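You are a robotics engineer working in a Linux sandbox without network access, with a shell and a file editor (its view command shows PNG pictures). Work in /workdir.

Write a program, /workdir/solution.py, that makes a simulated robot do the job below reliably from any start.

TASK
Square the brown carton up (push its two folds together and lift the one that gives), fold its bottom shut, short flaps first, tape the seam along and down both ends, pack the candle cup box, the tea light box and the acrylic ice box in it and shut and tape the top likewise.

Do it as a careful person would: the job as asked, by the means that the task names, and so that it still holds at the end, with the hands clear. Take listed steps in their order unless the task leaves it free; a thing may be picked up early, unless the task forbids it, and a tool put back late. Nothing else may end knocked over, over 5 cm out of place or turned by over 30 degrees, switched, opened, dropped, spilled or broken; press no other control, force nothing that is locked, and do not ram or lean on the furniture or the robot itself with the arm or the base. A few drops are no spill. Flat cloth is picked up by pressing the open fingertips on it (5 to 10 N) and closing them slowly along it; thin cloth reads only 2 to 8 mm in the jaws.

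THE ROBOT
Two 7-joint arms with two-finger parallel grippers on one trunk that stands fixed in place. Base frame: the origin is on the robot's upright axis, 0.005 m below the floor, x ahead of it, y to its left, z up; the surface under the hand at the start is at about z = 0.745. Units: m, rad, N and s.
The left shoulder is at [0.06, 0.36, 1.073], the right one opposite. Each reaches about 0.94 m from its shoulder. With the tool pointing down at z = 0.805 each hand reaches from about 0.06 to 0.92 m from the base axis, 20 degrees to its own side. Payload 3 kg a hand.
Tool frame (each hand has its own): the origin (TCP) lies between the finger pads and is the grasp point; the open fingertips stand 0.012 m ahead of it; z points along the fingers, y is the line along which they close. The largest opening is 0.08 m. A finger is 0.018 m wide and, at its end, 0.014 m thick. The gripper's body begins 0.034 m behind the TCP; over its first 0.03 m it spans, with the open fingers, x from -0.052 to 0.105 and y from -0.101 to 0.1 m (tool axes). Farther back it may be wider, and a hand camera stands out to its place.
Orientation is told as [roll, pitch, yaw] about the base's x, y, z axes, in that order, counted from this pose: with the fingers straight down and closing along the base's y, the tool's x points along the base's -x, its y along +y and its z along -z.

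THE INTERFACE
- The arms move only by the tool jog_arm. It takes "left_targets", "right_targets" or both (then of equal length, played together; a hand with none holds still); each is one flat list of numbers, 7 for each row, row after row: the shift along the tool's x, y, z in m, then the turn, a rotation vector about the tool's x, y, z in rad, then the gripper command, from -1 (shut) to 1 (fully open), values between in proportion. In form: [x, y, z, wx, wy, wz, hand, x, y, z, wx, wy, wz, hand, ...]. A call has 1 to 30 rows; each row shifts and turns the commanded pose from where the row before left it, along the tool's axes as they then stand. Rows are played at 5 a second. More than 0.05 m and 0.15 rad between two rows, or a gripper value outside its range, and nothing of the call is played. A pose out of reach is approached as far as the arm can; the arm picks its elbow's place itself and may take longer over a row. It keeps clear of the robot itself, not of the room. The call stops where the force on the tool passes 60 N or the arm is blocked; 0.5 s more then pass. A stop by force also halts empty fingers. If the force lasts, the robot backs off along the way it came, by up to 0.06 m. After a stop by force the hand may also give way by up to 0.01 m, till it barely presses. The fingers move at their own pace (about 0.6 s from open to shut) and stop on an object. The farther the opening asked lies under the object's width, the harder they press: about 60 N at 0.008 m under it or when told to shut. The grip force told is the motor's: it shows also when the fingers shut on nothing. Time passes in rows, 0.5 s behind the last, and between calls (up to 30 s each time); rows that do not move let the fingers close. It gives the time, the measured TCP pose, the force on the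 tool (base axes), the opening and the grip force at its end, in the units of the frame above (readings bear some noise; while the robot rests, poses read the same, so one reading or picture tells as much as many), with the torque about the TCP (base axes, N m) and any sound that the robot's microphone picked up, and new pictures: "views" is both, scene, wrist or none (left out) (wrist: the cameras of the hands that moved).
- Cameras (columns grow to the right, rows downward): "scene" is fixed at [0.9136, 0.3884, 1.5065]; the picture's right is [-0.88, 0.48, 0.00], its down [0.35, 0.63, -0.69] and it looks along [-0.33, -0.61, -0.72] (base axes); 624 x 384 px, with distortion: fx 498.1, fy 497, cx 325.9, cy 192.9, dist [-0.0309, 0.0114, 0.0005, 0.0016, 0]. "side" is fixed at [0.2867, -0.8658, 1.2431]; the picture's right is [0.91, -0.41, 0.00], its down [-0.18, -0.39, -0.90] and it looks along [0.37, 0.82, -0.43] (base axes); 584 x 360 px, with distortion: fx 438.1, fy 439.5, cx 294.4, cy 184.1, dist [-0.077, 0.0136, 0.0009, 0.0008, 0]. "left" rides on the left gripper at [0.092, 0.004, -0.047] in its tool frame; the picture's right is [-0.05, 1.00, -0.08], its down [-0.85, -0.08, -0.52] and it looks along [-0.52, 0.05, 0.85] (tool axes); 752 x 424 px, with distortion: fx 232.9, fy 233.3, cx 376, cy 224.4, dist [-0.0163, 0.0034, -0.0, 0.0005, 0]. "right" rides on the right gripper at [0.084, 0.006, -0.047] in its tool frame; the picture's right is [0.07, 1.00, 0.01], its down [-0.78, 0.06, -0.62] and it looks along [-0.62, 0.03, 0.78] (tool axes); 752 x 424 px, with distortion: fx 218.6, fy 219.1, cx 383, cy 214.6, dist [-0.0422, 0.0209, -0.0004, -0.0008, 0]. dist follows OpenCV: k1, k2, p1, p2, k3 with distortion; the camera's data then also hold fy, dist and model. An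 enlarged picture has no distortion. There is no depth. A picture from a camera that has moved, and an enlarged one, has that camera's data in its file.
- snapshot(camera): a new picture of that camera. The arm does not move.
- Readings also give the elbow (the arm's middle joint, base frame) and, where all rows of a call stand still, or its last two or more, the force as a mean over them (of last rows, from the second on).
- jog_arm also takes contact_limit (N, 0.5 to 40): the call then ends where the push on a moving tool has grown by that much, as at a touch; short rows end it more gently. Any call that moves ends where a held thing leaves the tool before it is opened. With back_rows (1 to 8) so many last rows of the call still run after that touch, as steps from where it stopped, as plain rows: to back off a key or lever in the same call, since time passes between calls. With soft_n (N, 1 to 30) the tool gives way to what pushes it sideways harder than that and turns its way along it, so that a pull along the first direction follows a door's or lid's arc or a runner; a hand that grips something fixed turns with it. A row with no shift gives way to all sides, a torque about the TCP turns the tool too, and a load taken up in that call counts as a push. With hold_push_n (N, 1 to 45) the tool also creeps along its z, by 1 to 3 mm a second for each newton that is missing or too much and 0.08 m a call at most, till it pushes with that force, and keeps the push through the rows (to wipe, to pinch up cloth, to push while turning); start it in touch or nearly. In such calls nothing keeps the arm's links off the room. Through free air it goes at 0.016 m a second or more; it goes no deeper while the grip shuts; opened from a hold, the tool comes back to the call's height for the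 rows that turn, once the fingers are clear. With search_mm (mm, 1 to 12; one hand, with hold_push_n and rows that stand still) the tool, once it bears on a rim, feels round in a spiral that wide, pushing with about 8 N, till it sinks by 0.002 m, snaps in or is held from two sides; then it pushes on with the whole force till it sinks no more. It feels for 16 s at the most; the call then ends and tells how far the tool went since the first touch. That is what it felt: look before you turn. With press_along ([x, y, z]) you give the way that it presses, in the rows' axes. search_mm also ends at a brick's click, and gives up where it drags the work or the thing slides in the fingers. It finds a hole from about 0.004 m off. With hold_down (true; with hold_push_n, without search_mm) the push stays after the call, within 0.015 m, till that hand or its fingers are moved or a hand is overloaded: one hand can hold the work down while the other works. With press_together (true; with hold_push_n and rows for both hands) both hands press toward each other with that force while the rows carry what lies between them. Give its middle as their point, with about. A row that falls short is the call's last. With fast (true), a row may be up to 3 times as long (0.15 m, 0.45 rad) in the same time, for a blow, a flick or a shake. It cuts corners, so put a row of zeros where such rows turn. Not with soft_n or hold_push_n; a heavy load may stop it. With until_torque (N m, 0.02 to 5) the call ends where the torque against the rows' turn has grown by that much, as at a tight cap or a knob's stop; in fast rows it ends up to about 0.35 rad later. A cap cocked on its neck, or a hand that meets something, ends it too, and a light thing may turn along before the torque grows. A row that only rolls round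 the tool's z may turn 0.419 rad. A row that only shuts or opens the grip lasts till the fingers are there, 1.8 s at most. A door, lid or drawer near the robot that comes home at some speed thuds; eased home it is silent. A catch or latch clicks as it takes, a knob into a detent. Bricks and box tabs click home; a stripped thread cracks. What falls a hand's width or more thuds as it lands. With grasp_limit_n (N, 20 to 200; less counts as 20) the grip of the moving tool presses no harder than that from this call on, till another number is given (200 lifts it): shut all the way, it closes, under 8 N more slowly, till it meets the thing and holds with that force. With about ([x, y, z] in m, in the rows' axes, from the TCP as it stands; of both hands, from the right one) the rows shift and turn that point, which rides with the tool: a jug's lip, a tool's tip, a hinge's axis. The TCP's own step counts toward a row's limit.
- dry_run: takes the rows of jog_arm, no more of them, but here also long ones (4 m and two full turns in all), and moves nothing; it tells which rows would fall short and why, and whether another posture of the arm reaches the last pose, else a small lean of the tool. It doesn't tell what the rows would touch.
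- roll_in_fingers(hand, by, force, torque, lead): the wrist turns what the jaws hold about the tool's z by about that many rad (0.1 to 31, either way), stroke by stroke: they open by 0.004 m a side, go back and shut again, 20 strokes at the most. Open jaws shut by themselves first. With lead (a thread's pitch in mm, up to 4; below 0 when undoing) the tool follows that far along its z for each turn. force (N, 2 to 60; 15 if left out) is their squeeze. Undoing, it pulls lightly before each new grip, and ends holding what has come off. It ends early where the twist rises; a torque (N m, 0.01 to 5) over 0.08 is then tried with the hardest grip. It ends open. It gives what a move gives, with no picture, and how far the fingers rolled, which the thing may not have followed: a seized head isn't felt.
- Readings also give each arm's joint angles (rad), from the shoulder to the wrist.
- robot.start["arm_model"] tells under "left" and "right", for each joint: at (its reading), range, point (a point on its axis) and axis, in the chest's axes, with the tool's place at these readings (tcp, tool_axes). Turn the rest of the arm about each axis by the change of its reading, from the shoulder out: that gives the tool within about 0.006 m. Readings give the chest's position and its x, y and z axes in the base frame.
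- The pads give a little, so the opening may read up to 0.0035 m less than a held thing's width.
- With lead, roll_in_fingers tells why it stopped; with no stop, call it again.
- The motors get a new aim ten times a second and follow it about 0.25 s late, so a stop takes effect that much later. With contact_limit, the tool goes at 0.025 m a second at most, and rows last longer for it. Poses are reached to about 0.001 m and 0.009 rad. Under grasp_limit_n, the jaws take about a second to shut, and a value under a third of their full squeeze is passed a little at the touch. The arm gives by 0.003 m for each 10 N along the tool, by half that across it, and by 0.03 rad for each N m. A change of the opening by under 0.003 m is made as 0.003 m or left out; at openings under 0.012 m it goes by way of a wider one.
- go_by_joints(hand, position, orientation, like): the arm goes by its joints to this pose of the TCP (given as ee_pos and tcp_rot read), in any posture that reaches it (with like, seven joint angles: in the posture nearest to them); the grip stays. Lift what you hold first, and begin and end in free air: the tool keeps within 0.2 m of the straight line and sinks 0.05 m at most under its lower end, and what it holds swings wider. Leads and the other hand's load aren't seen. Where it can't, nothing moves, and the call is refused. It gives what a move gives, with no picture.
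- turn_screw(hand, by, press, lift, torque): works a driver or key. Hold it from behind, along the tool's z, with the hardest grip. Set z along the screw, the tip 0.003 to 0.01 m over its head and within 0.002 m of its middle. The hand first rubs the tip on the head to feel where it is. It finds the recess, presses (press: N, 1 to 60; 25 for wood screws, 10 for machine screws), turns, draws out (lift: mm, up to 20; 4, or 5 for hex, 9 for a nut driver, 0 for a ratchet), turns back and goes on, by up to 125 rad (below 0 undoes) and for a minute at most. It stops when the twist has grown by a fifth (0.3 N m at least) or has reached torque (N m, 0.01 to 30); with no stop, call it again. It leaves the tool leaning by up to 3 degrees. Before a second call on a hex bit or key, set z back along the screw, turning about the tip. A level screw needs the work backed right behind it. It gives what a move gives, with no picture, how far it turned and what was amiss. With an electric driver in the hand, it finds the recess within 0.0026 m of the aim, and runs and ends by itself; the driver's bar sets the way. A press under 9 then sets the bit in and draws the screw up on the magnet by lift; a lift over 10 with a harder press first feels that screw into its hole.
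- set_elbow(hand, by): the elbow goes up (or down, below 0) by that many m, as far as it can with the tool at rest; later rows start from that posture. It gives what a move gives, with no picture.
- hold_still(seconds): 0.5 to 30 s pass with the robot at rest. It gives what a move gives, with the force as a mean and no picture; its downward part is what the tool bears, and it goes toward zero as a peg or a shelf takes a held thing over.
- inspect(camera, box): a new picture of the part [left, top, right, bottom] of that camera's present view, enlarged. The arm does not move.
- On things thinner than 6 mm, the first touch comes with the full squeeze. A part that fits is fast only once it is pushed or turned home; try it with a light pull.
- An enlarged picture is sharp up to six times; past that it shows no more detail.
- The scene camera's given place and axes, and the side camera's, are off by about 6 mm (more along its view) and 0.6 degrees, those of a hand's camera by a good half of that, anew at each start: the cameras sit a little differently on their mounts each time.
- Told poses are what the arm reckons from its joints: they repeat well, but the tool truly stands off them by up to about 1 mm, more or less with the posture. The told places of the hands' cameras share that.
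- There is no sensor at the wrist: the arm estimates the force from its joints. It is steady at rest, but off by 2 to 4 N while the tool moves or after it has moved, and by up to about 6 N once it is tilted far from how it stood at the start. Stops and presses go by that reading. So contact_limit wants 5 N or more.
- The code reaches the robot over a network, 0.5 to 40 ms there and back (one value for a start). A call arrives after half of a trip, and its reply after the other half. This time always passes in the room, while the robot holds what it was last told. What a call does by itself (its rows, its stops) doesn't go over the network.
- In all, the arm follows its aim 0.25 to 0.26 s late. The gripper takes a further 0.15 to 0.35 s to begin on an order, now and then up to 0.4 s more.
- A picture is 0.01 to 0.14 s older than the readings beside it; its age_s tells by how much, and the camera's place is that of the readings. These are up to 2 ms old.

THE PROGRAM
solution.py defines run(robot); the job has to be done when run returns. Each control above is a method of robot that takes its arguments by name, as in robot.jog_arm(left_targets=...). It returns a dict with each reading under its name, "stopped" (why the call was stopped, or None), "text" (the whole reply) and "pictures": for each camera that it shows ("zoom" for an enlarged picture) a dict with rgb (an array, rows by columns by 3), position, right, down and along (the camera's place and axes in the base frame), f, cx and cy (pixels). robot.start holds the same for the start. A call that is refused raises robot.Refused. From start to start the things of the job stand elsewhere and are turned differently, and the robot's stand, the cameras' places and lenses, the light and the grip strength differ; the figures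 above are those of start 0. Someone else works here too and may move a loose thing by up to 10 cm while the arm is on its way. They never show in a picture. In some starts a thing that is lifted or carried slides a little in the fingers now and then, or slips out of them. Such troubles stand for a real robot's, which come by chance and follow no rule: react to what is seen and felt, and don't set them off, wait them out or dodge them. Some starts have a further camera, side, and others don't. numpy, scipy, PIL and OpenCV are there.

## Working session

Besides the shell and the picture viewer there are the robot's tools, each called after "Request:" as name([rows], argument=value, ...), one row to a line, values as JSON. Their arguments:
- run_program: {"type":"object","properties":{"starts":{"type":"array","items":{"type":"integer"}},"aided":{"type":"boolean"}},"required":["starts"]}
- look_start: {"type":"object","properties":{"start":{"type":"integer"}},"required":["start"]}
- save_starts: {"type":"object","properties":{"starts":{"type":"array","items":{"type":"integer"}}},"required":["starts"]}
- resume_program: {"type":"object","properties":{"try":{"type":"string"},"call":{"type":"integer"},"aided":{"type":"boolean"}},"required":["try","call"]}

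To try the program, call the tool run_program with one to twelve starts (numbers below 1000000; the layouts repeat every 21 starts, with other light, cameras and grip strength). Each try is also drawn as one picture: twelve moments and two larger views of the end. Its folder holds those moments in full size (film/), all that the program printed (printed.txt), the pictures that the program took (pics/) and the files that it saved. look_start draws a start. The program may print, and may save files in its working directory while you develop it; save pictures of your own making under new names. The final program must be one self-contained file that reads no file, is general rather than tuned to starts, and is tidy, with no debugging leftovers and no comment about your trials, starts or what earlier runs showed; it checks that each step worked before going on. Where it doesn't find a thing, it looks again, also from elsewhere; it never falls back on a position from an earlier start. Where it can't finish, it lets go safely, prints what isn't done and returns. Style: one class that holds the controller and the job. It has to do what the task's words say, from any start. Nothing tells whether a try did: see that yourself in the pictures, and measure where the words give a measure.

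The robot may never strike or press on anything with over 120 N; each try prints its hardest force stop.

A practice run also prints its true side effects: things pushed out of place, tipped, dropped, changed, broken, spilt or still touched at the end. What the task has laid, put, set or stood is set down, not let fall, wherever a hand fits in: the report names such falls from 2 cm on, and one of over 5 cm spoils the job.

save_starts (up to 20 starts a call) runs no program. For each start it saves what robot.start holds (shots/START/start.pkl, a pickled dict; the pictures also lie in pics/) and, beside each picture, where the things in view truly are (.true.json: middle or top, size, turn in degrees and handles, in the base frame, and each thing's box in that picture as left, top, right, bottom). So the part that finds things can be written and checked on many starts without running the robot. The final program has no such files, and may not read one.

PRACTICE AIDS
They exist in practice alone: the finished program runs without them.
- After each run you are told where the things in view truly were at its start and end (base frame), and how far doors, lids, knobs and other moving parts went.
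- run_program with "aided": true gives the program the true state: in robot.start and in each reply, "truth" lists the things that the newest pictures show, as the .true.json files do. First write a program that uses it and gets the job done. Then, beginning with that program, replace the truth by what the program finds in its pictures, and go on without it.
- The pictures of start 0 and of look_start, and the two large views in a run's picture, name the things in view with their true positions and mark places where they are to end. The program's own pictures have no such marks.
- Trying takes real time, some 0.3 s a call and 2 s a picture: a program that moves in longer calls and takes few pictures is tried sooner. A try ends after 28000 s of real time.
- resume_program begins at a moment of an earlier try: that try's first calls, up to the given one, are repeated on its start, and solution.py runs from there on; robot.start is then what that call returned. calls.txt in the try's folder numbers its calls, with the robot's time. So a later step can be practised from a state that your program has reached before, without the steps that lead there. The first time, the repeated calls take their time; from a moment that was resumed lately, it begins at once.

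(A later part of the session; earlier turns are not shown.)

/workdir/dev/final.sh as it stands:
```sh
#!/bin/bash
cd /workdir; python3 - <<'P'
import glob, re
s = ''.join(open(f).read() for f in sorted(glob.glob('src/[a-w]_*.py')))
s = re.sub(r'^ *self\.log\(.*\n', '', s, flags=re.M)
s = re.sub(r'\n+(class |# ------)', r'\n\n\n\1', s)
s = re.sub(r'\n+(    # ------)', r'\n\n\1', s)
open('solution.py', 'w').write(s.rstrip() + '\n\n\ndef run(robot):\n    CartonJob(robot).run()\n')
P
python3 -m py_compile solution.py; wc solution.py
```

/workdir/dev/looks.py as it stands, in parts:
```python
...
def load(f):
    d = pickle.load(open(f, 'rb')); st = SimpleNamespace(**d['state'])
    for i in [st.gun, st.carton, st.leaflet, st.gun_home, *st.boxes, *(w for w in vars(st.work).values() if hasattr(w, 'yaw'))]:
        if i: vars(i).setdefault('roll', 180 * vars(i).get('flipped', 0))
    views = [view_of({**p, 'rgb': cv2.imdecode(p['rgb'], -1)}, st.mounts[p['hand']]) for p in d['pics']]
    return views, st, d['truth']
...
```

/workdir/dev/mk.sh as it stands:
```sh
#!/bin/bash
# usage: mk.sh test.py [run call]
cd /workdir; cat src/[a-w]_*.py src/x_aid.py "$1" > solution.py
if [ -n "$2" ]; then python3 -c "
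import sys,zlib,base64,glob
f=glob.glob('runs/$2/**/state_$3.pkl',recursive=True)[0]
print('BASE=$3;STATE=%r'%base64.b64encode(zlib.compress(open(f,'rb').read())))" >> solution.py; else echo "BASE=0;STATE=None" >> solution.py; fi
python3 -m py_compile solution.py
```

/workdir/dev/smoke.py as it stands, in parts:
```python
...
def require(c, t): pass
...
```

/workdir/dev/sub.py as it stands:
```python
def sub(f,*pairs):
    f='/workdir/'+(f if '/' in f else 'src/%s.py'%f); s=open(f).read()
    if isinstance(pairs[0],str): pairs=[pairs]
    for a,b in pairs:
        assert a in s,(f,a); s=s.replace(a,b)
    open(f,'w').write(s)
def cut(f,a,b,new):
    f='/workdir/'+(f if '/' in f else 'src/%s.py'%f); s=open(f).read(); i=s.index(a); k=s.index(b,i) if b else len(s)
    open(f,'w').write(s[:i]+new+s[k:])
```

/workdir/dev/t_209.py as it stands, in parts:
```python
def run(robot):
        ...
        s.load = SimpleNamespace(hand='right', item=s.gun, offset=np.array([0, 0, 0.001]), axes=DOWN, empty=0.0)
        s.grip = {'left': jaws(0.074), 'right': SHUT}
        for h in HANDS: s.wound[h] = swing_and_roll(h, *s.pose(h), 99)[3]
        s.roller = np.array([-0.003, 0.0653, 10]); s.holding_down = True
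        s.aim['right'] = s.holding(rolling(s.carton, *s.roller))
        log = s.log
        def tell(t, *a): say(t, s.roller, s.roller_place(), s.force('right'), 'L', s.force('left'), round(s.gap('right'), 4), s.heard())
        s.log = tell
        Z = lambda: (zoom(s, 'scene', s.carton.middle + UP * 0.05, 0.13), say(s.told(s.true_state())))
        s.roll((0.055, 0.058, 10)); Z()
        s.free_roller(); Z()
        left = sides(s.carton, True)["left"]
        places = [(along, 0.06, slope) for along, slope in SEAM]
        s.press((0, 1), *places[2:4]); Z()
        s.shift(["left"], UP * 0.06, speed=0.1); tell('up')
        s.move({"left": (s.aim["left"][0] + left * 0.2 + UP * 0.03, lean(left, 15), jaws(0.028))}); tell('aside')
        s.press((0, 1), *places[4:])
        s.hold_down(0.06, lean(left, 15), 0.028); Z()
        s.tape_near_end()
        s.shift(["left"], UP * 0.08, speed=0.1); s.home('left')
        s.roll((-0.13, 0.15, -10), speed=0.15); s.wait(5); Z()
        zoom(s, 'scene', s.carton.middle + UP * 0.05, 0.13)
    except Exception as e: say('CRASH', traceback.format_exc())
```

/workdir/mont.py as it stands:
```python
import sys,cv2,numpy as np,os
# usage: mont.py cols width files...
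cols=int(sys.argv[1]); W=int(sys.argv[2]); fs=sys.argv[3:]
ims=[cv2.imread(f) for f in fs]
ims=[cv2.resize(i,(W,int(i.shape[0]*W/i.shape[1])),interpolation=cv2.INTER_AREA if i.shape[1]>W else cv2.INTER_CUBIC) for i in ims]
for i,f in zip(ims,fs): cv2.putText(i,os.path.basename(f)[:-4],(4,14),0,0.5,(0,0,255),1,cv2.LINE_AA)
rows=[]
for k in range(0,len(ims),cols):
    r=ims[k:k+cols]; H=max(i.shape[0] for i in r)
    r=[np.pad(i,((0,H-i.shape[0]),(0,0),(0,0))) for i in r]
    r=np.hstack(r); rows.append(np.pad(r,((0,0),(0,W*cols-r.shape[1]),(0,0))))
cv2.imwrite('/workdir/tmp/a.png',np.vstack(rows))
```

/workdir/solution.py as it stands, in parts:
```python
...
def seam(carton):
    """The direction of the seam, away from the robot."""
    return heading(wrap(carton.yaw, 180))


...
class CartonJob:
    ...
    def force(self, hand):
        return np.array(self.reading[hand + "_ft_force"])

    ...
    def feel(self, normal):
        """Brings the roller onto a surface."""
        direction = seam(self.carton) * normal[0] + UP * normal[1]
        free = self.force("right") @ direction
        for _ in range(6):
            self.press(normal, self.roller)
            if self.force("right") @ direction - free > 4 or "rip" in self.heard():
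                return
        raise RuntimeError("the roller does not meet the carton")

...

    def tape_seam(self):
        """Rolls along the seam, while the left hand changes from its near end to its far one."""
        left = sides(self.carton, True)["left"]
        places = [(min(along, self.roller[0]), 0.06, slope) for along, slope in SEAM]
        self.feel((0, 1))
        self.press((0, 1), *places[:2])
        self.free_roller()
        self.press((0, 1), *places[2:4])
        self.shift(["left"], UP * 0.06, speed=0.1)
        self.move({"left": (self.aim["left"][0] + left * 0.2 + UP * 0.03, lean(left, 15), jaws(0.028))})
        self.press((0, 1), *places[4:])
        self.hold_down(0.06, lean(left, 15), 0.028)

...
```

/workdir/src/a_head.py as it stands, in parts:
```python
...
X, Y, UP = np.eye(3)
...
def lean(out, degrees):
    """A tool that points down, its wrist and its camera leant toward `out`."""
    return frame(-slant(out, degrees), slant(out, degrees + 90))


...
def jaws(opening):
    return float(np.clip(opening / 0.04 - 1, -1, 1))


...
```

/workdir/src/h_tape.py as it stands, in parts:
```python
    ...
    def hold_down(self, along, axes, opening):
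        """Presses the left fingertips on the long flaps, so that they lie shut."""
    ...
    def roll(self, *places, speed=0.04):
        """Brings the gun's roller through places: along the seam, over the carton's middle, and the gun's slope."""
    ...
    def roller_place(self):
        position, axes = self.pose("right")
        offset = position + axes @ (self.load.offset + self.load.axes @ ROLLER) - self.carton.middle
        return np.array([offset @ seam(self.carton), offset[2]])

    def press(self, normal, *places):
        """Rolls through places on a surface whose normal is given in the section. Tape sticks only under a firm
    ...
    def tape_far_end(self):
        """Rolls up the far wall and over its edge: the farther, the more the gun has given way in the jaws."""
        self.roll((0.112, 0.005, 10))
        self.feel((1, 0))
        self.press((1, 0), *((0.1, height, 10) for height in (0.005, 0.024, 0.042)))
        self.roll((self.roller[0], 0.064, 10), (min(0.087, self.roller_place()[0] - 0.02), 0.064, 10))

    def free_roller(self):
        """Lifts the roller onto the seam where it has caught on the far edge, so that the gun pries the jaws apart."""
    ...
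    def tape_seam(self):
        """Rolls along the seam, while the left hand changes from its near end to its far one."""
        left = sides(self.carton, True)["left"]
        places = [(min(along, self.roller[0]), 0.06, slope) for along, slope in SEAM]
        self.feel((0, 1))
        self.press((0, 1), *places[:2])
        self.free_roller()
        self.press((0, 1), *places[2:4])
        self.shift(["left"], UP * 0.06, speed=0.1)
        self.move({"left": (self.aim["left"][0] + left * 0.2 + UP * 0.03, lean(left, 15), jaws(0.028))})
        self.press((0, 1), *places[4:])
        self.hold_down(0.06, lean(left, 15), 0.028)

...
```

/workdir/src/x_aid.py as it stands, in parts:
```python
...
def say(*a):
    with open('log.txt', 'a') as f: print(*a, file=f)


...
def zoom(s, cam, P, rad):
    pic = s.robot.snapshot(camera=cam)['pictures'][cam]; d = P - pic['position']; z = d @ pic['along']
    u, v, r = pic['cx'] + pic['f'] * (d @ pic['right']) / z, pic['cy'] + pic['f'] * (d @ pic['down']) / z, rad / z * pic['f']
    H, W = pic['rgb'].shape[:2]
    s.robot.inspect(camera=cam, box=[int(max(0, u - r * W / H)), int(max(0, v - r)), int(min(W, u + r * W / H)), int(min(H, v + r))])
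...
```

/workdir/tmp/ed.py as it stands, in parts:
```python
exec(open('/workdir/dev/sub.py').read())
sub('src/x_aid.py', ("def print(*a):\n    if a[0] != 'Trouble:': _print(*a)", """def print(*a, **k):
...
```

```bash
cd /workdir && cat runs/147_start209/log.txt | cut -c1-170; python3 mont.py 3 600 $(ls $PWD/runs/147_start209/pics/*zoom.png)
```

```text
th 89.5 bb=90 fb=90 rb=90 mid [ 0.572 -0.032  0.866] yaw -179.7 T [-0.002  0.001 -1.   ]
  [3] ['heard: rip']
roll [ 0.055  0.058 10.   ] [0.0554 0.0574] [-0.7  6.4 -2.7] L [-5.8  0.  16.8] 0.0285 rip
th 89.5 bb=90 fb=90 lb=90 rb=90 mid [ 0.573 -0.032  0.866] yaw -179.6 T [ 0.     0.001 -1.   ]
  [8] ['heard: rip']
roll [ 0.055  0.074 10.   ] [0.0546 0.0742] [-2.4  6.6  0. ] L [-5.1 -0.1 16.6] 0.0224 rip
  [9] ['heard: rip']
roll [ 0.055  0.071 10.   ] [0.0539 0.072 ] [-2.7  6.5  4.6] L [-4.8 -0.1 16.6] 0.0221 rip
th 89.5 bb=90 fb=90 lb=90 rb=90 mid [ 0.574 -0.032  0.866] yaw -179.6 T [ 0.002  0.    -1.   ]
  [14] ['heard: rip']
roll [ 0.025   0.0688 10.    ] [0.0234 0.0719] [-2.5  7.2  6.7] L [-4.8  0.3 16.5] 0.0221 rip
  [15] ['heard: rip']
roll [-0.005   0.0687 10.    ] [-0.0071  0.0717] [-1.9  5.9  8.3] L [-4.7  0.3 16.4] 0.0221 rip
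th 89.5 bb=90 fb=90 lb=90 rb=90 mid [ 0.574 -0.032  0.866] yaw -179.6 T [ 0.002  0.    -1.   ]
up [-0.005   0.0687 10.    ] [-0.0072  0.0716] [-2.2  5.7  8.1] L [-0.6  0.1 -0.1] 0.0221 
aside [-0.005   0.0687 10.    ] [-0.0076  0.0717] [-3.3  4.8  7.4] L [-2.1 -1.   0. ] 0.0221 
  [22] ['heard: rip']
roll [-0.025   0.0694 -5.    ] [-0.0247  0.0721] [-3.5  6.4  9.2] L [-2.2 -0.1  0.9] 0.0221 rip
  [23] ['heard: rip']
roll [ -0.045    0.0697 -18.    ] [-0.0424  0.0716] [-2.5  5.2  5.8] L [-1.6  0.3  0.8] 0.0221 rip
  [24] ['heard: rip']
roll [ -0.065    0.0683 -32.    ] [-0.0628  0.0707] [-5.1  4.8  7.3] L [-1.4  0.8  0.3] 0.0221 rip
  [25] ['heard: rip']
roll [ -0.085    0.0659 -45.    ] [-0.0824  0.0694] [-3.5  5.4  5.3] L [-1.   0.6  0.7] 0.0221 rip
  [28] ['the left forearm leant on something, up to 9 N']
  [29] ['the left forearm leant on something, up to 45 N', 'hardest press of base, trunk or arm so far: 44 N']
holding [ -0.085    0.0659 -45.    ] [-0.0818  0.0687] [-2.5  3.5  3.6] L [-1.1  0.2 -0.2] 0.0221 
th 89.5 bb=90 fb=90 lb=90 rb=90 bt=4 mid [ 0.574 -0.036  0.866] yaw -179.7 T [-0.  0. -1.]
  [34] ['the left forearm leant on something, up to 44 N', 'heard: rip, rip', 'hardest press of base, trunk or arm so far: 44 N']
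  [35] ['hardest press of base, trunk or arm so far: 44 N']
roll [ -0.111   0.034 -65.   ] [-0.1147  0.0312] [-10.2   5.4  -0.6] L [ 1.8 -0.3 16.6] 0.0224 
  [36] ['hardest press of base, trunk or arm so far: 44 N']
roll [ -0.1098   0.034  -65.    ] [-0.1145  0.031 ] [-12.3   4.8   0.9] L [ 2.3 -0.1 16.4] 0.0224 
  [37] ['hardest press of base, trunk or arm so far: 44 N']
roll [ -0.1096   0.034  -65.    ] [-0.1144  0.0309] [-12.1   4.8   0.7] L [ 2.2 -0.2 16.5] 0.0224 
  [38] ['hardest press of base, trunk or arm so far: 44 N']
roll [ -0.1095   0.034  -65.    ] [-0.114   0.0308] [-12.8   4.8   1.1] L [ 2.4 -0.2 16.4] 0.0224 
  [39] ['hardest press of base, trunk or arm so far: 44 N']
roll [ -0.1091   0.034  -65.    ] [-0.1141  0.0305] [-12.5   4.8   0.9] L [ 2.3 -0.3 16.4] 0.0224 
  [40] ['hardest press of base, trunk or arm so far: 44 N']
roll [ -0.1092   0.034  -65.    ] [-0.114   0.0305] [-12.2   4.9   0.8] L [ 2.5 -0.2 16.5] 0.0224 
  [41] ['hardest press of base, trunk or arm so far: 44 N']
roll [ -0.1091   0.034  -65.    ] [-0.1138  0.0307] [-12.    5.    0.8] L [ 2.4 -0.2 16.2] 0.0224 
CRASH Traceback (most recent call last):
  File "solution.py", line 2298, in run
    s.tape_near_end()
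    ~~~~~~~~~~~~~~~^^
  File "solution.py", line 2037, in tape_near_end
    self.feel((-1, 0))
    ~~~~~~~~~^^^^^^^^^
  File "solution.py", line 1984, in feel
    raise RuntimeError("the roller does not meet the carton")
RuntimeError: the roller does not meet the carton
```

View /workdir/tmp/a.png

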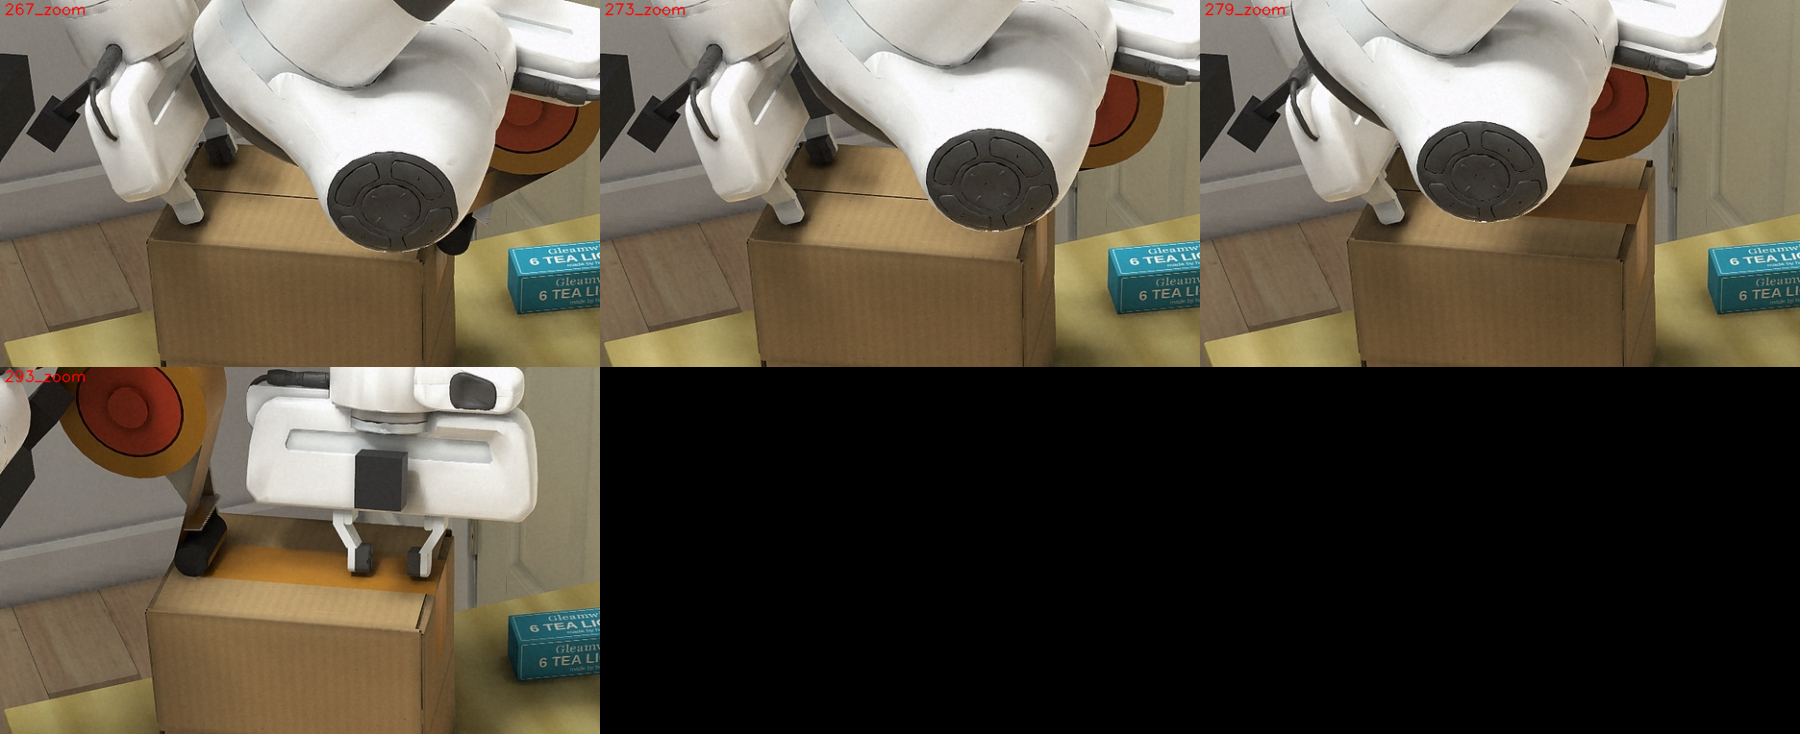

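```bash
cd /workdir && grep -c "leant" runs/1[23][0-9]_*/log.txt | grep -v ":0"; grep -h "leant" runs/13[168]_*/log.txt | cut -c1-140 | head; ls runs/147_start209/film runs/147_start209/pics | tail -50 | tr '\n' ' '; python3 mont.py 2 800 $(ls $PWD/runs/147_start209/pics/*_s*.png | tail -2) $(ls $PWD/runs/147_start209/film/* | tail -2)
```

```text
runs/129_start143/log.txt:1
00_653s.png 01_654s.png 02_657s.png 03_657s.png 04_661s.png 05_661s.png 06_661s.png 07_665s.png 08_665s.png 09_688s.png 10_688s.png 11_702s.png  runs/147_start209/pics: 263_scene.json 263_scene.png 264_side.json 264_side.png 266_scene.json 266_scene.png 267_zoom.json 267_zoom.png 268_scene.json 268_scene.png 269_side.json 269_side.png 272_scene.json 272_scene.png 273_zoom.json 273_zoom.png 274_scene.json 274_scene.png 275_side.json 275_side.png 278_scene.json 278_scene.png 279_zoom.json 279_zoom.png 280_scene.json 280_scene.png 281_side.json 281_side.png 292_scene.json 292_scene.png 293_zoom.json 293_zoom.png 294_scene.json 294_scene.png 295_side.json 295_side.png 
```

View /workdir/tmp/a.png

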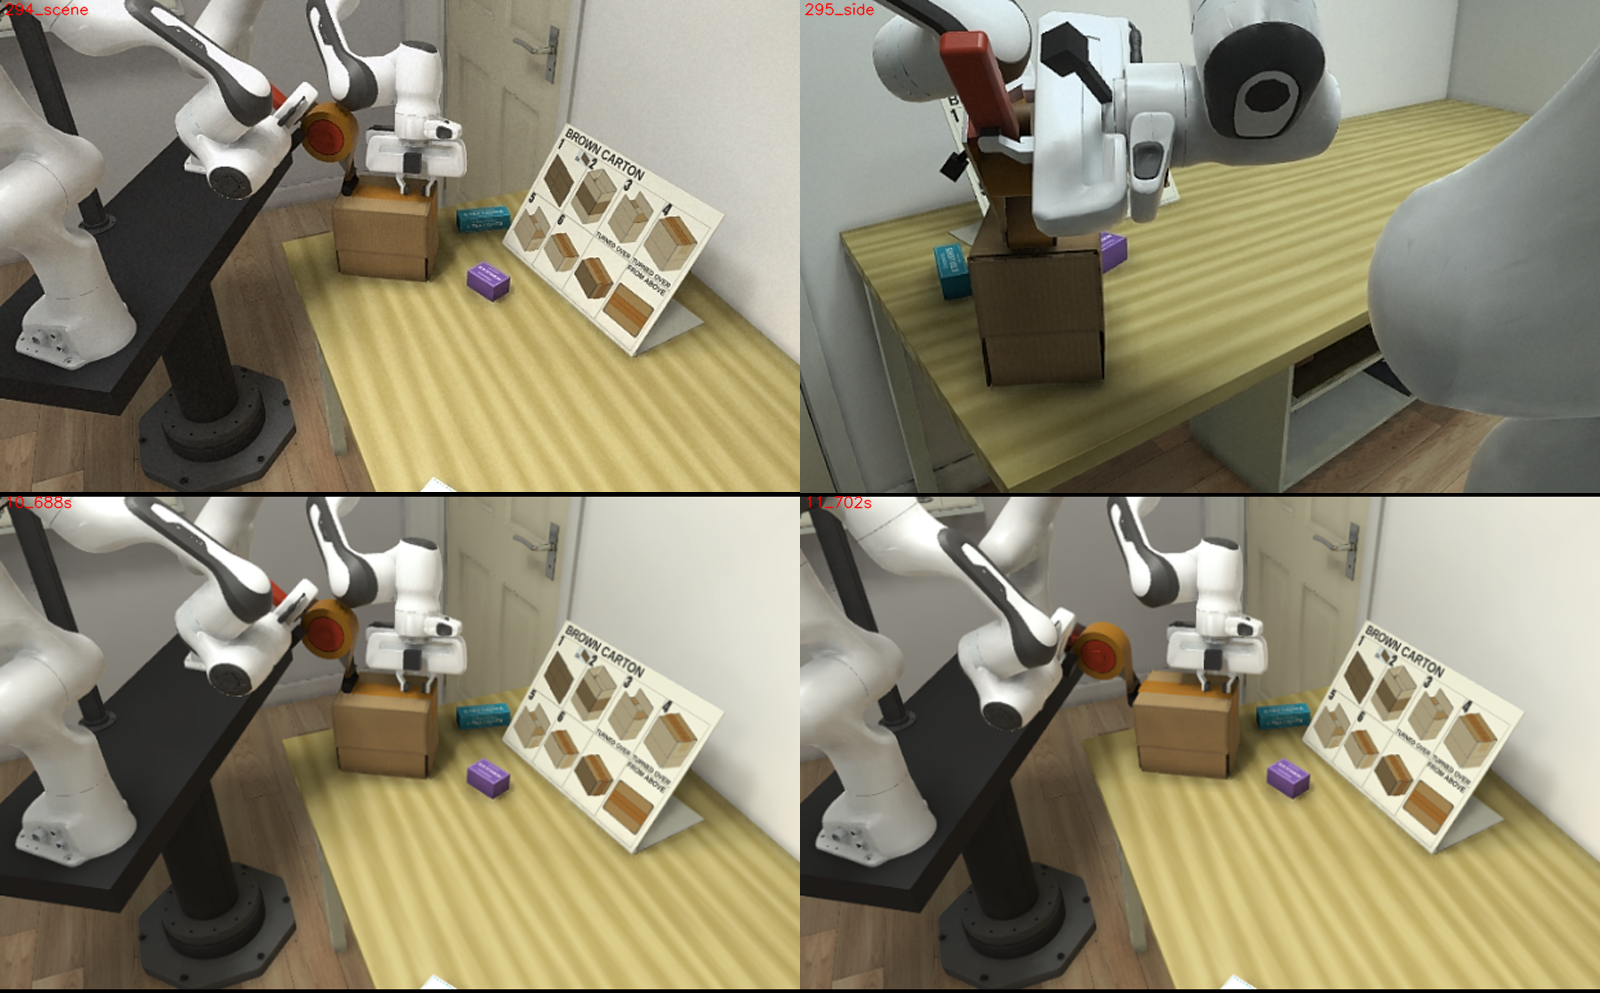

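```bash
cd /workdir && grep -n "lean(left\|, 15)" src/*.py | cut -c1-160; cat > tmp/e.py <<'E'
exec(open('dev/sub.py').read())
sub('h_tape', '''        self.press((0, 1), *places[2:4])
''', '''        self.press((0, 1), *places[2:4])
        slid_out = max(self.roller_place()[1] - 0.062, 0)
        self.load.offset = self.load.offset + self.load.axes @ X * slid_out
        self.roller[1] -= slid_out
''')
sub('h_tape', "lean(left, 15), jaws(0.028))})", "lean(left, 15), jaws(0.028))})")
sub('h_tape', "self.hold_down(0.06, lean(left, 15), 0.028)", "self.hold_down(0.06, lean(left, 25), 0.028)")
sub('h_tape', '''        """Rolls up the far wall and over its edge: the farther, the more the gun has given way in the jaws."""
''', '''        """Rolls up the far wall and over its edge, the wider the more the gun has given way in the jaws."""
''')
sub('h_tape', '''        self.roll((self.roller[0], 0.064, 10), (min(0.087, self.roller_place()[0] - 0.02), 0.064, 10))
''', '''        give = np.clip(0.107 - self.roller_place()[0], 0, 0.015)
        self.roll(*((along, 0.064 + give / 3, 10) for along in (self.roller[0], 0.087 - give)))
''')
E
python3 tmp/e.py; python3 - <<'E'
s=open('dev/t_209.py').read()
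s=s.replace("s.press((0, 1), *places[2:4]); Z()","""s.press((0, 1), *places[2:4])
        slid_out = max(s.roller_place()[1] - 0.062, 0); s.load.offset = s.load.offset + s.load.axes @ X * slid_out; s.roller[1] -= slid_out; tell('cal')""")
s=s.replace("s.hold_down(0.06, lean(left, 15), 0.028); Z()","s.hold_down(0.06, lean(left, 25), 0.028); say(s.reading['left_joint angles'], s.reading['left_elbow']); Z()").replace("s.roll((0.055, 0.058, 10)); Z()","s.roll((0.055, 0.058, 10))").replace("s.free_roller(); Z()","s.free_roller()").replace("zoom(s, 'scene', s.carton.middle + UP * 0.05, 0.13)\n","zoom(s, 'side', s.carton.middle + UP * 0.05, 0.13)\n")
open('dev/t_209.py','w').write(s)
E
dev/mk.sh dev/t_209.py
```

```text
src/a_image.py:47:    return [[middle + heading(angle) * radius, middle + heading(angle + 15) * radius] for angle in range(0, 360, 15)]
src/d_plan.py:82:        standing = [self.standing(self.work.place, yaw, True) for yaw in range(0, 180, 15)]
src/h_tape.py:97:        self.move({"left": (self.aim["left"][0] + left * 0.2 + UP * 0.03, lean(left, 15), jaws(0.028))})
src/h_tape.py:99:        self.hold_down(0.06, lean(left, 15), 0.028)
```

Request:
resume_program(try="143_start209", call=219, aided=true)

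```text
start 209: the program ran to its end; ended at 722 s after 42 calls; force stops 0; side effects: carton taper is still touched; picture: runs/148_start209/film.png
truly, at the start (base frame, m): brown carton middle [0.649, -0.271, 0.749], turned -33.0 degrees; candle cup box middle [0.785, -0.097, 0.768], turned 63.0 degrees; brown carton inside top [0.625, -0.309, 0.818], turned -33.0 degrees; tea light box middle [0.602, 0.026, 0.766], turned -42.0 degrees; acrylic ice box middle [0.423, -0.028, 0.767], turned 81.0 degrees; brown carton left bottom flap middle [0.582, -0.324, 0.755], turned to 0.0 degrees (shut 90.0, open 0.0); brown carton front bottom flap middle [0.603, -0.343, 0.749], turned to 0.0 degrees (shut 90.0, open 0.0); brown carton left top flap middle [0.671, -0.188, 0.755], turned to 0.0 degrees (shut 90.0, open 0.0); brown carton left wall middle [0.626, -0.256, 0.755], turned to 2.0 degrees (shut 90.0, open 0.0); brown carton front top flap middle [0.696, -0.2, 0.749], turned to 0.0 degrees (shut 90.0, open 0.0); brown carton back bottom flap middle [0.715, -0.417, 0.758], turned to 0.0 degrees (shut 90.0, open 0.0)
truly, at the end (base frame, m): brown carton middle [0.574, 0.038, 0.866], turned -180.0 degrees; candle cup box middle [0.8, -0.651, 0.768], turned -27.0 degrees; brown carton inside top [0.575, -0.032, 0.911], turned -180.0 degrees; tea light box middle [0.765, 0.131, 0.766], turned 18.0 degrees; acrylic ice box middle [0.798, -0.103, 0.767], turned 141.0 degrees; red tape gun middle [0.469, -0.032, 1.166], turned -3.0 degrees; brown carton right bottom flap middle [0.512, -0.032, 0.913], turned to 90.0 degrees (shut 90.0, open 0.0); brown carton back bottom flap middle [0.574, -0.067, 0.917], turned to 90.3 degrees (shut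 90.0, open 0.0); brown carton front bottom flap middle [0.575, 0.003, 0.917], turned to 90.4 degrees (shut 90.0, open 0.0); brown carton right wall middle [0.477, -0.032, 0.866], turned to 89.5 degrees (shut 90.0, open 0.0); brown carton left bottom flap middle [0.637, -0.031, 0.913], turned to 90.0 degrees (shut 90.0, open 0.0); brown carton back wall middle [0.574, -0.101, 0.866], turned to 90.5 degrees (shut 90.0, open 0.0); brown carton left wall middle [0.671, -0.032, 0.866], turned to 89.5 degrees (shut 90.0, open 0.0); brown carton right top flap middle [0.478, -0.032, 0.785], turned to 0.9 degrees (shut 90.0, open 0.0)
truly, parts that move: brown carton left bottom flap turns from 90 (shut) to 0 (open) degrees: 0 at the start, 0 to 90 on the way, 90 at the end; brown carton front bottom flap turns from 90 (shut) to 0 (open) degrees: 0 at the start, 0 to 90.4 on the way, 90.4 at the end; brown carton left top flap turns from 90 (shut) to 0 (open) degrees: 0 at the start, -1.3 to 0 on the way, -1.2 at the end; brown carton left wall turns from 90 (shut) to 0 (open) degrees: 2 at the start, 2 to 89.5 on the way, 89.5 at the end; brown carton front top flap turns from 90 (shut) to 0 (open) degrees: 0 at the start, 0 to 2.2 on the way, 1.1 at the end; brown carton back bottom flap turns from 90 (shut) to 0 (open) degrees: 0 at the start, 0 to 90.3 on the way, 90.3 at the end; brown carton right bottom flap turns from 90 (shut) to 0 (open) degrees: 90 at the start, 90 to 90 on the way, 90 at the end; brown carton right wall turns from 90 (shut) to 0 (open) degrees: 89.5 at the start, 89.5 to 89.5 on the way, 89.5 at the end
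```

```bash
cd /workdir && cat runs/148_start209/log.txt | grep -v "\['heard: rip'\]" | cut -c1-170; python3 mont.py 2 700 $(ls $PWD/runs/148_start209/pics/*zoom.png) $(ls $PWD/runs/148_start209/pics/*scene.png | sed -n 2p)
```

```text
th 89.5 bb=90 fb=90 rb=90 mid [ 0.572 -0.032  0.866] yaw -179.7 T [-0.002  0.001 -1.   ]
roll [ 0.055  0.058 10.   ] [0.0554 0.0574] [-0.7  6.4 -2.7] L [-5.8  0.  16.8] 0.0285 rip
roll [ 0.055  0.074 10.   ] [0.0549 0.0743] [-2.6  6.6  1.2] L [-5.1  0.1 16.7] 0.0224 rip
roll [ 0.055   0.0711 10.    ] [0.0541 0.0721] [-2.   5.6  6.1] L [-4.8 -0.1 16.6] 0.0221 rip
roll [ 0.025   0.0689 10.    ] [0.0231 0.0719] [-2.1  6.9  6.7] L [-4.7 -0.1 16.6] 0.0221 rip
roll [-0.005   0.0687 10.    ] [-0.0068  0.0717] [-2.1  6.9  7.9] L [-4.7  0.1 16.6] 0.0221 rip
cal [-0.005  0.059 10.   ] [-0.0087  0.0622] [-2.1  6.9  7.9] L [-4.7  0.1 16.6] 0.0221 rip
up [-0.005  0.059 10.   ] [-0.0087  0.0621] [-1.9  6.4  8. ] L [ 0.3 -1.8 -1.1] 0.0221 
aside [-0.005  0.059 10.   ] [-0.0088  0.062 ] [-2.6  4.7  6.6] L [-1.1  0.7  0.1] 0.0221 
roll [-0.025   0.0597 -5.    ] [-0.0236  0.0626] [-1.3  5.7  9. ] L [-1.3  0.8  0.4] 0.0221 rip
roll [ -0.045    0.0602 -18.    ] [-0.043   0.0624] [-2.2  5.9  6.7] L [-2.3  0.7  1.1] 0.0221 rip
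roll [ -0.065    0.0591 -32.    ] [-0.0609  0.0625] [-3.   4.8  6.3] L [-2.2  1.3  0.7] 0.0221 rip
  [13] ['heard: rip, rip']
roll [ -0.085    0.0577 -45.    ] [-0.0799  0.0624] [-3.7  4.6  5.9] L [-1.6  0.4  0.3] 0.0221 rip, rip
holding [ -0.085    0.0577 -45.    ] [-0.0808  0.0624] [-1.5  6.1  7. ] L [-6.2  1.6 16.9] 0.0221 
[0.073, 0.571, 0.525, 1.81, 0.176, 0.618, -1.22] [0.2869, 0.3018, 1.3]
th 89.5 bb=90 fb=90 lb=90 rb=90 mid [ 0.574 -0.033  0.866] yaw -179.6 T [-0.    -0.001 -1.   ]
roll [ -0.111   0.034 -65.   ] [-0.1108  0.0342] [-3.9  5.5 -1.9] L [-5.2  0.1 16. ] 0.0221 
roll [ -0.1059   0.034  -65.    ] [-0.1085  0.0317] [-7.   6.2 -0.7] L [-1.3  0.4 15.5] 0.0221 rip
roll [ -0.1036   0.031  -65.    ] [-0.1067  0.0289] [-10.5   8.1   0.3] L [ 2.1  0.1 14. ] 0.0221 
roll [ -0.1018   0.018  -65.    ] [-0.106   0.0157] [-9.8  6.2 -0.2] L [ 2.8  2.3 13.5] 0.0221 
roll [ -0.1011   0.005  -65.    ] [-0.1062  0.0022] [-11.4   5.    1.2] L [ 3.   1.9 13.4] 0.0221 rip
roll [ -0.1013   0.002  -65.    ] [-0.1058 -0.0003] [-9.8  6.  -0.6] L [ 3.2  1.9 13.3] 0.0221 
roll [ -0.1013   0.002  -54.    ] [-0.1053  0.0002] [-8.8  6.2 -3.1] L [ 3.1  1.9 13.4] 0.0224 
roll [ -0.1013   0.002  -48.    ] [-0.1045  0.0004] [-6.9  6.1 -1.5] L [ 2.9  1.7 13.6] 0.0224 
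  [31] ['heard: snap']
roll [ -0.1013   0.002  -42.    ] [-0.1042  0.0016] [-7.8  6.5 -4.7] L [ 2.8  1.5 13.5] 0.0224 snap
roll [ -0.13   0.01 -42.  ] [-0.1296  0.0112] [-3.6  4.9 -1.1] L [ 2.3  2.  13.6] 0.0224 
roll [ -0.13   0.15 -10.  ] [-0.1279  0.151 ] [-2.2  6.9 -1.3] L [-1.4  0.5  0.6] 0.0224 
th 89.5 bb=90 fb=90 lb=90 rb=90 mid [ 0.574 -0.032  0.866] yaw -179.8 T [ 0.001  0.    -1.   ]
```

View /workdir/tmp/a.png

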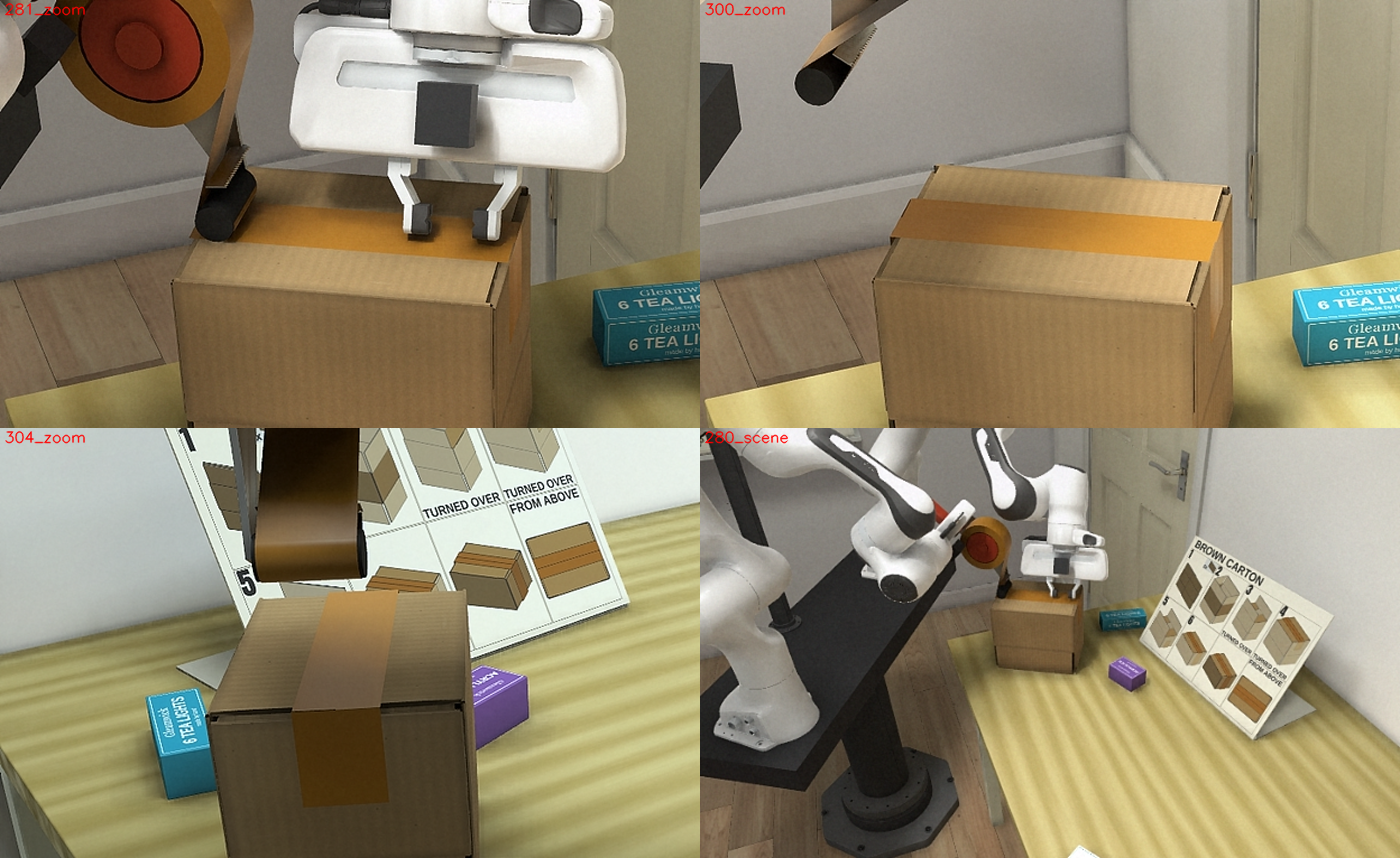

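```bash
cd /workdir && cat > tmp/e.py <<'E'
exec(open('dev/sub.py').read())
sub('h_tape', '''        """Brings the roller onto a surface."""
        direction = seam(self.carton) * normal[0] + UP * normal[1]
        free = self.force("right") @ direction
''', '''        """Brings the roller onto a surface, unless it bears on it already."""
        direction = seam(self.carton) * normal[0] + UP * normal[1]
        free, start = self.force("right") @ direction, self.roller_place()
''')
sub('h_tape', '''        raise RuntimeError("the roller does not meet the carton")
''', '''        require((start - self.roller_place()) @ normal < 0.008, "the roller does not meet the carton")
''')
sub('h_tape', '''        slid_out = max(self.roller_place()[1] - 0.062, 0)
        self.load.offset = self.load.offset + self.load.axes @ X * slid_out
        self.roller[1] -= slid_out
''', '''        self.allow_for_slip()
''')
sub('h_tape', '''    def tape_seam(self):
''', '''    def allow_for_slip(self):
        """Takes from the height at which the roller bears on the seam how far the gun has slid out of the jaws."""
        slip = max(self.roller_place()[1] - 0.062, 0)
        self.load.offset = self.load.offset + self.load.axes @ X * slip
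        self.roller[1] -= slip

    def tape_seam(self):
''')
E
python3 tmp/e.py; time OMP_NUM_THREADS=1 python3 dev/smoke.py 2>&1 | tail -15; dev/final.sh; awk 'length>120' solution.py; diff old/final_ctx23a.py solution.py
```

```text
CRASH Traceback (most recent call last):
  File "solution.py", line 2280, in run
AttributeError: 'NoneType' object has no attribute 'middle'

0 calls
  2142  13602 113298 solution.py
1730,1731c1730,1733
<         self.pinch(held_flaps(carton, False), 5 - np.mean(carton.folds[::2]), 10)
<         self.move(bending(held_flaps(carton, False), 25, 0.03), speed=0.1)
---
>         flaps = held_flaps(carton, False)
>         splays = [5 - carton.folds[flap_index(carton, out)] for _, out, _ in flaps.values()]
>         self.pinch(flaps, splays, 10, np.interp(carton.angle, (32, 42), (0.028, 0.04)))
>         self.move(bending(flaps, 25, 0.03), speed=0.1)
1750c1752
<     def pinch(self, flaps, splay, tilt):
---
>     def pinch(self, flaps, splays, tilt, gap=0.026):
1752,1753c1754,1755
<         poses = {hand: (*on_flap(*flap, splay, tilt), jaws(0.026 + 0.001 * abs(tilt - splay)))
<                  for hand, flap in flaps.items()}
---
>         poses = {hand: (*on_flap(*flap, splay, tilt), jaws(gap + 0.001 * abs(tilt - splay)))
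>                  for (hand, flap), splay in zip(flaps.items(), splays)}
1764c1766
<         self.pinch(flaps, 0, 35 if long else 22)
---
>         self.pinch(flaps, (0, 0), 35 if long else 22)
1784c1786
<         self.pinch({"left": flaps[0]}, splay, tilt)
---
>         self.pinch({"left": flaps[0]}, [splay], tilt)
1958c1960
<         """Brings the roller onto a surface."""
---
>         """Brings the roller onto a surface, unless it bears on it already."""
1960c1962
<         free = self.force("right") @ direction
---
>         free, start = self.force("right") @ direction, self.roller_place()
1965c1967
<         raise RuntimeError("the roller does not meet the carton")
---
>         require((start - self.roller_place()) @ normal < 0.008, "the roller does not meet the carton")
1985a1988
>         """Rolls up the far wall and over its edge, the wider the more the gun has given way in the jaws."""
1989c1992,2008
<         self.roll((self.roller[0], 0.064, 10), (0.087, 0.064, 10))
---
>         give = np.clip(0.107 - self.roller_place()[0], 0, 0.015)
>         self.roll(*((along, 0.064 + give / 3, 10) for along in (self.roller[0], 0.087 - give)))
> 
>     def free_roller(self):
>         """Lifts the roller onto the seam where it has caught on the far edge, so that the gun pries the jaws apart."""
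>         for _ in range(3):
>             if self.gap("right") < self.load_width() + 0.002:
>                 return
>             self.roll((0.07, 0.062, 10), (0.07, 0.088, 10), (0.055, 0.074, 10))
>             self.feel((0, 1))
>         raise RuntimeError("the roller does not come free")
> 
>     def allow_for_slip(self):
>         """Takes from the height at which the roller bears on the seam how far the gun has slid out of the jaws."""
>         slip = max(self.roller_place()[1] - 0.062, 0)
>         self.load.offset = self.load.offset + self.load.axes @ X * slip
>         self.roller[1] -= slip
1994c2013
<         places = [(along, 0.06, slope) for along, slope in SEAM]
---
>         places = [(min(along, self.roller[0]), 0.06, slope) for along, slope in SEAM]
1996c2015,2018
<         self.press((0, 1), *places[:4])
---
>         self.press((0, 1), *places[:2])
>         self.free_roller()
>         self.press((0, 1), *places[2:4])
>         self.allow_for_slip()
2000c2022
<         self.hold_down(0.06, lean(left, 15), 0.028)
---
>         self.hold_down(0.06, lean(left, 25), 0.028)
2061c2083
<         self.settle(free, OPEN)
---
>         self.follow({hand: [(None, None, jaws(0.04) if self.gap(hand) < 0.01 else OPEN)] * 3 for hand in free})
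real	0m0.456s
user	0m0.393s
sys	0m0.050s
```

```bash
cd /workdir && head -20 dev/smoke.py | cut -c1-160; time OMP_NUM_THREADS=1 timeout 200 python3 dev/smoke.py 2>&1 | tail -8; dev/final.sh; cp solution.py old/final_ctx24a.py
```

```text
"""Runs solution.py against a kinematic stub (no physics, vision stubbed, checks off) to catch plain coding errors."""
import os, sys, pickle, glob
os.chdir('/workdir'); G = {'__name__': '__main__'}
S = pickle.load(open('data/scenes.pkl', 'rb'))[int((sys.argv + [4])[1])]; start = pickle.load(open(glob.glob('shots/*/start.pkl')[0], 'rb'))
exec(compile(open('solution.py').read(), 'solution.py', 'exec'))
os.makedirs('tmp/smoke', exist_ok=True); os.chdir('tmp/smoke'); os.system('rm -f *')
class Stub:
    floor = 0
    class Refused(Exception): pass
    def __init__(s): s.start = {k: v for k, v in start.items() if k != 'truth'}; s.o = dict(s.start, stopped=None, text='heard: rip, snap'); s.n = 0
    def jog_arm(s, **k):
        s.o = o = dict(s.o); s.n += 1
        for h in HANDS:
            rows = np.reshape(k.get(h + '_targets', []), (-1, 7)); assert len(rows) <= 30
            p, R = np.array(o[h + '_ee_pos']), Rotation.from_euler('xyz', o[h + '_tcp_rot']).as_matrix() @ DOWN
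            for r in rows:
                assert length(r[:3]) <= 0.05 and length(r[3:6]) <= 0.15 and abs(r[6]) <= 1, r
                p, R = p + R @ r[:3], R @ Rotation.from_rotvec(r[3:6]).as_matrix()
            p[2] = max(p[2], s.floor)
            o[h + '_ee_pos'], o[h + '_tcp_rot'] = p, Rotation.from_matrix(R @ DOWN).as_euler('xyz')
Trouble: the roller does not come free
Trouble: the roller does not come free
Trouble: the roller does not come free
Trouble: the roller does not come free
Trouble: the roller does not come free
Trouble: the roller does not come free
Stopped (the roller does not come free). Not done: taping the bottom, and all that follows it.
1067 calls
  2142  13602 113298 solution.py
real	1m41.305s
user	1m40.082s
sys	0m0.814s
```

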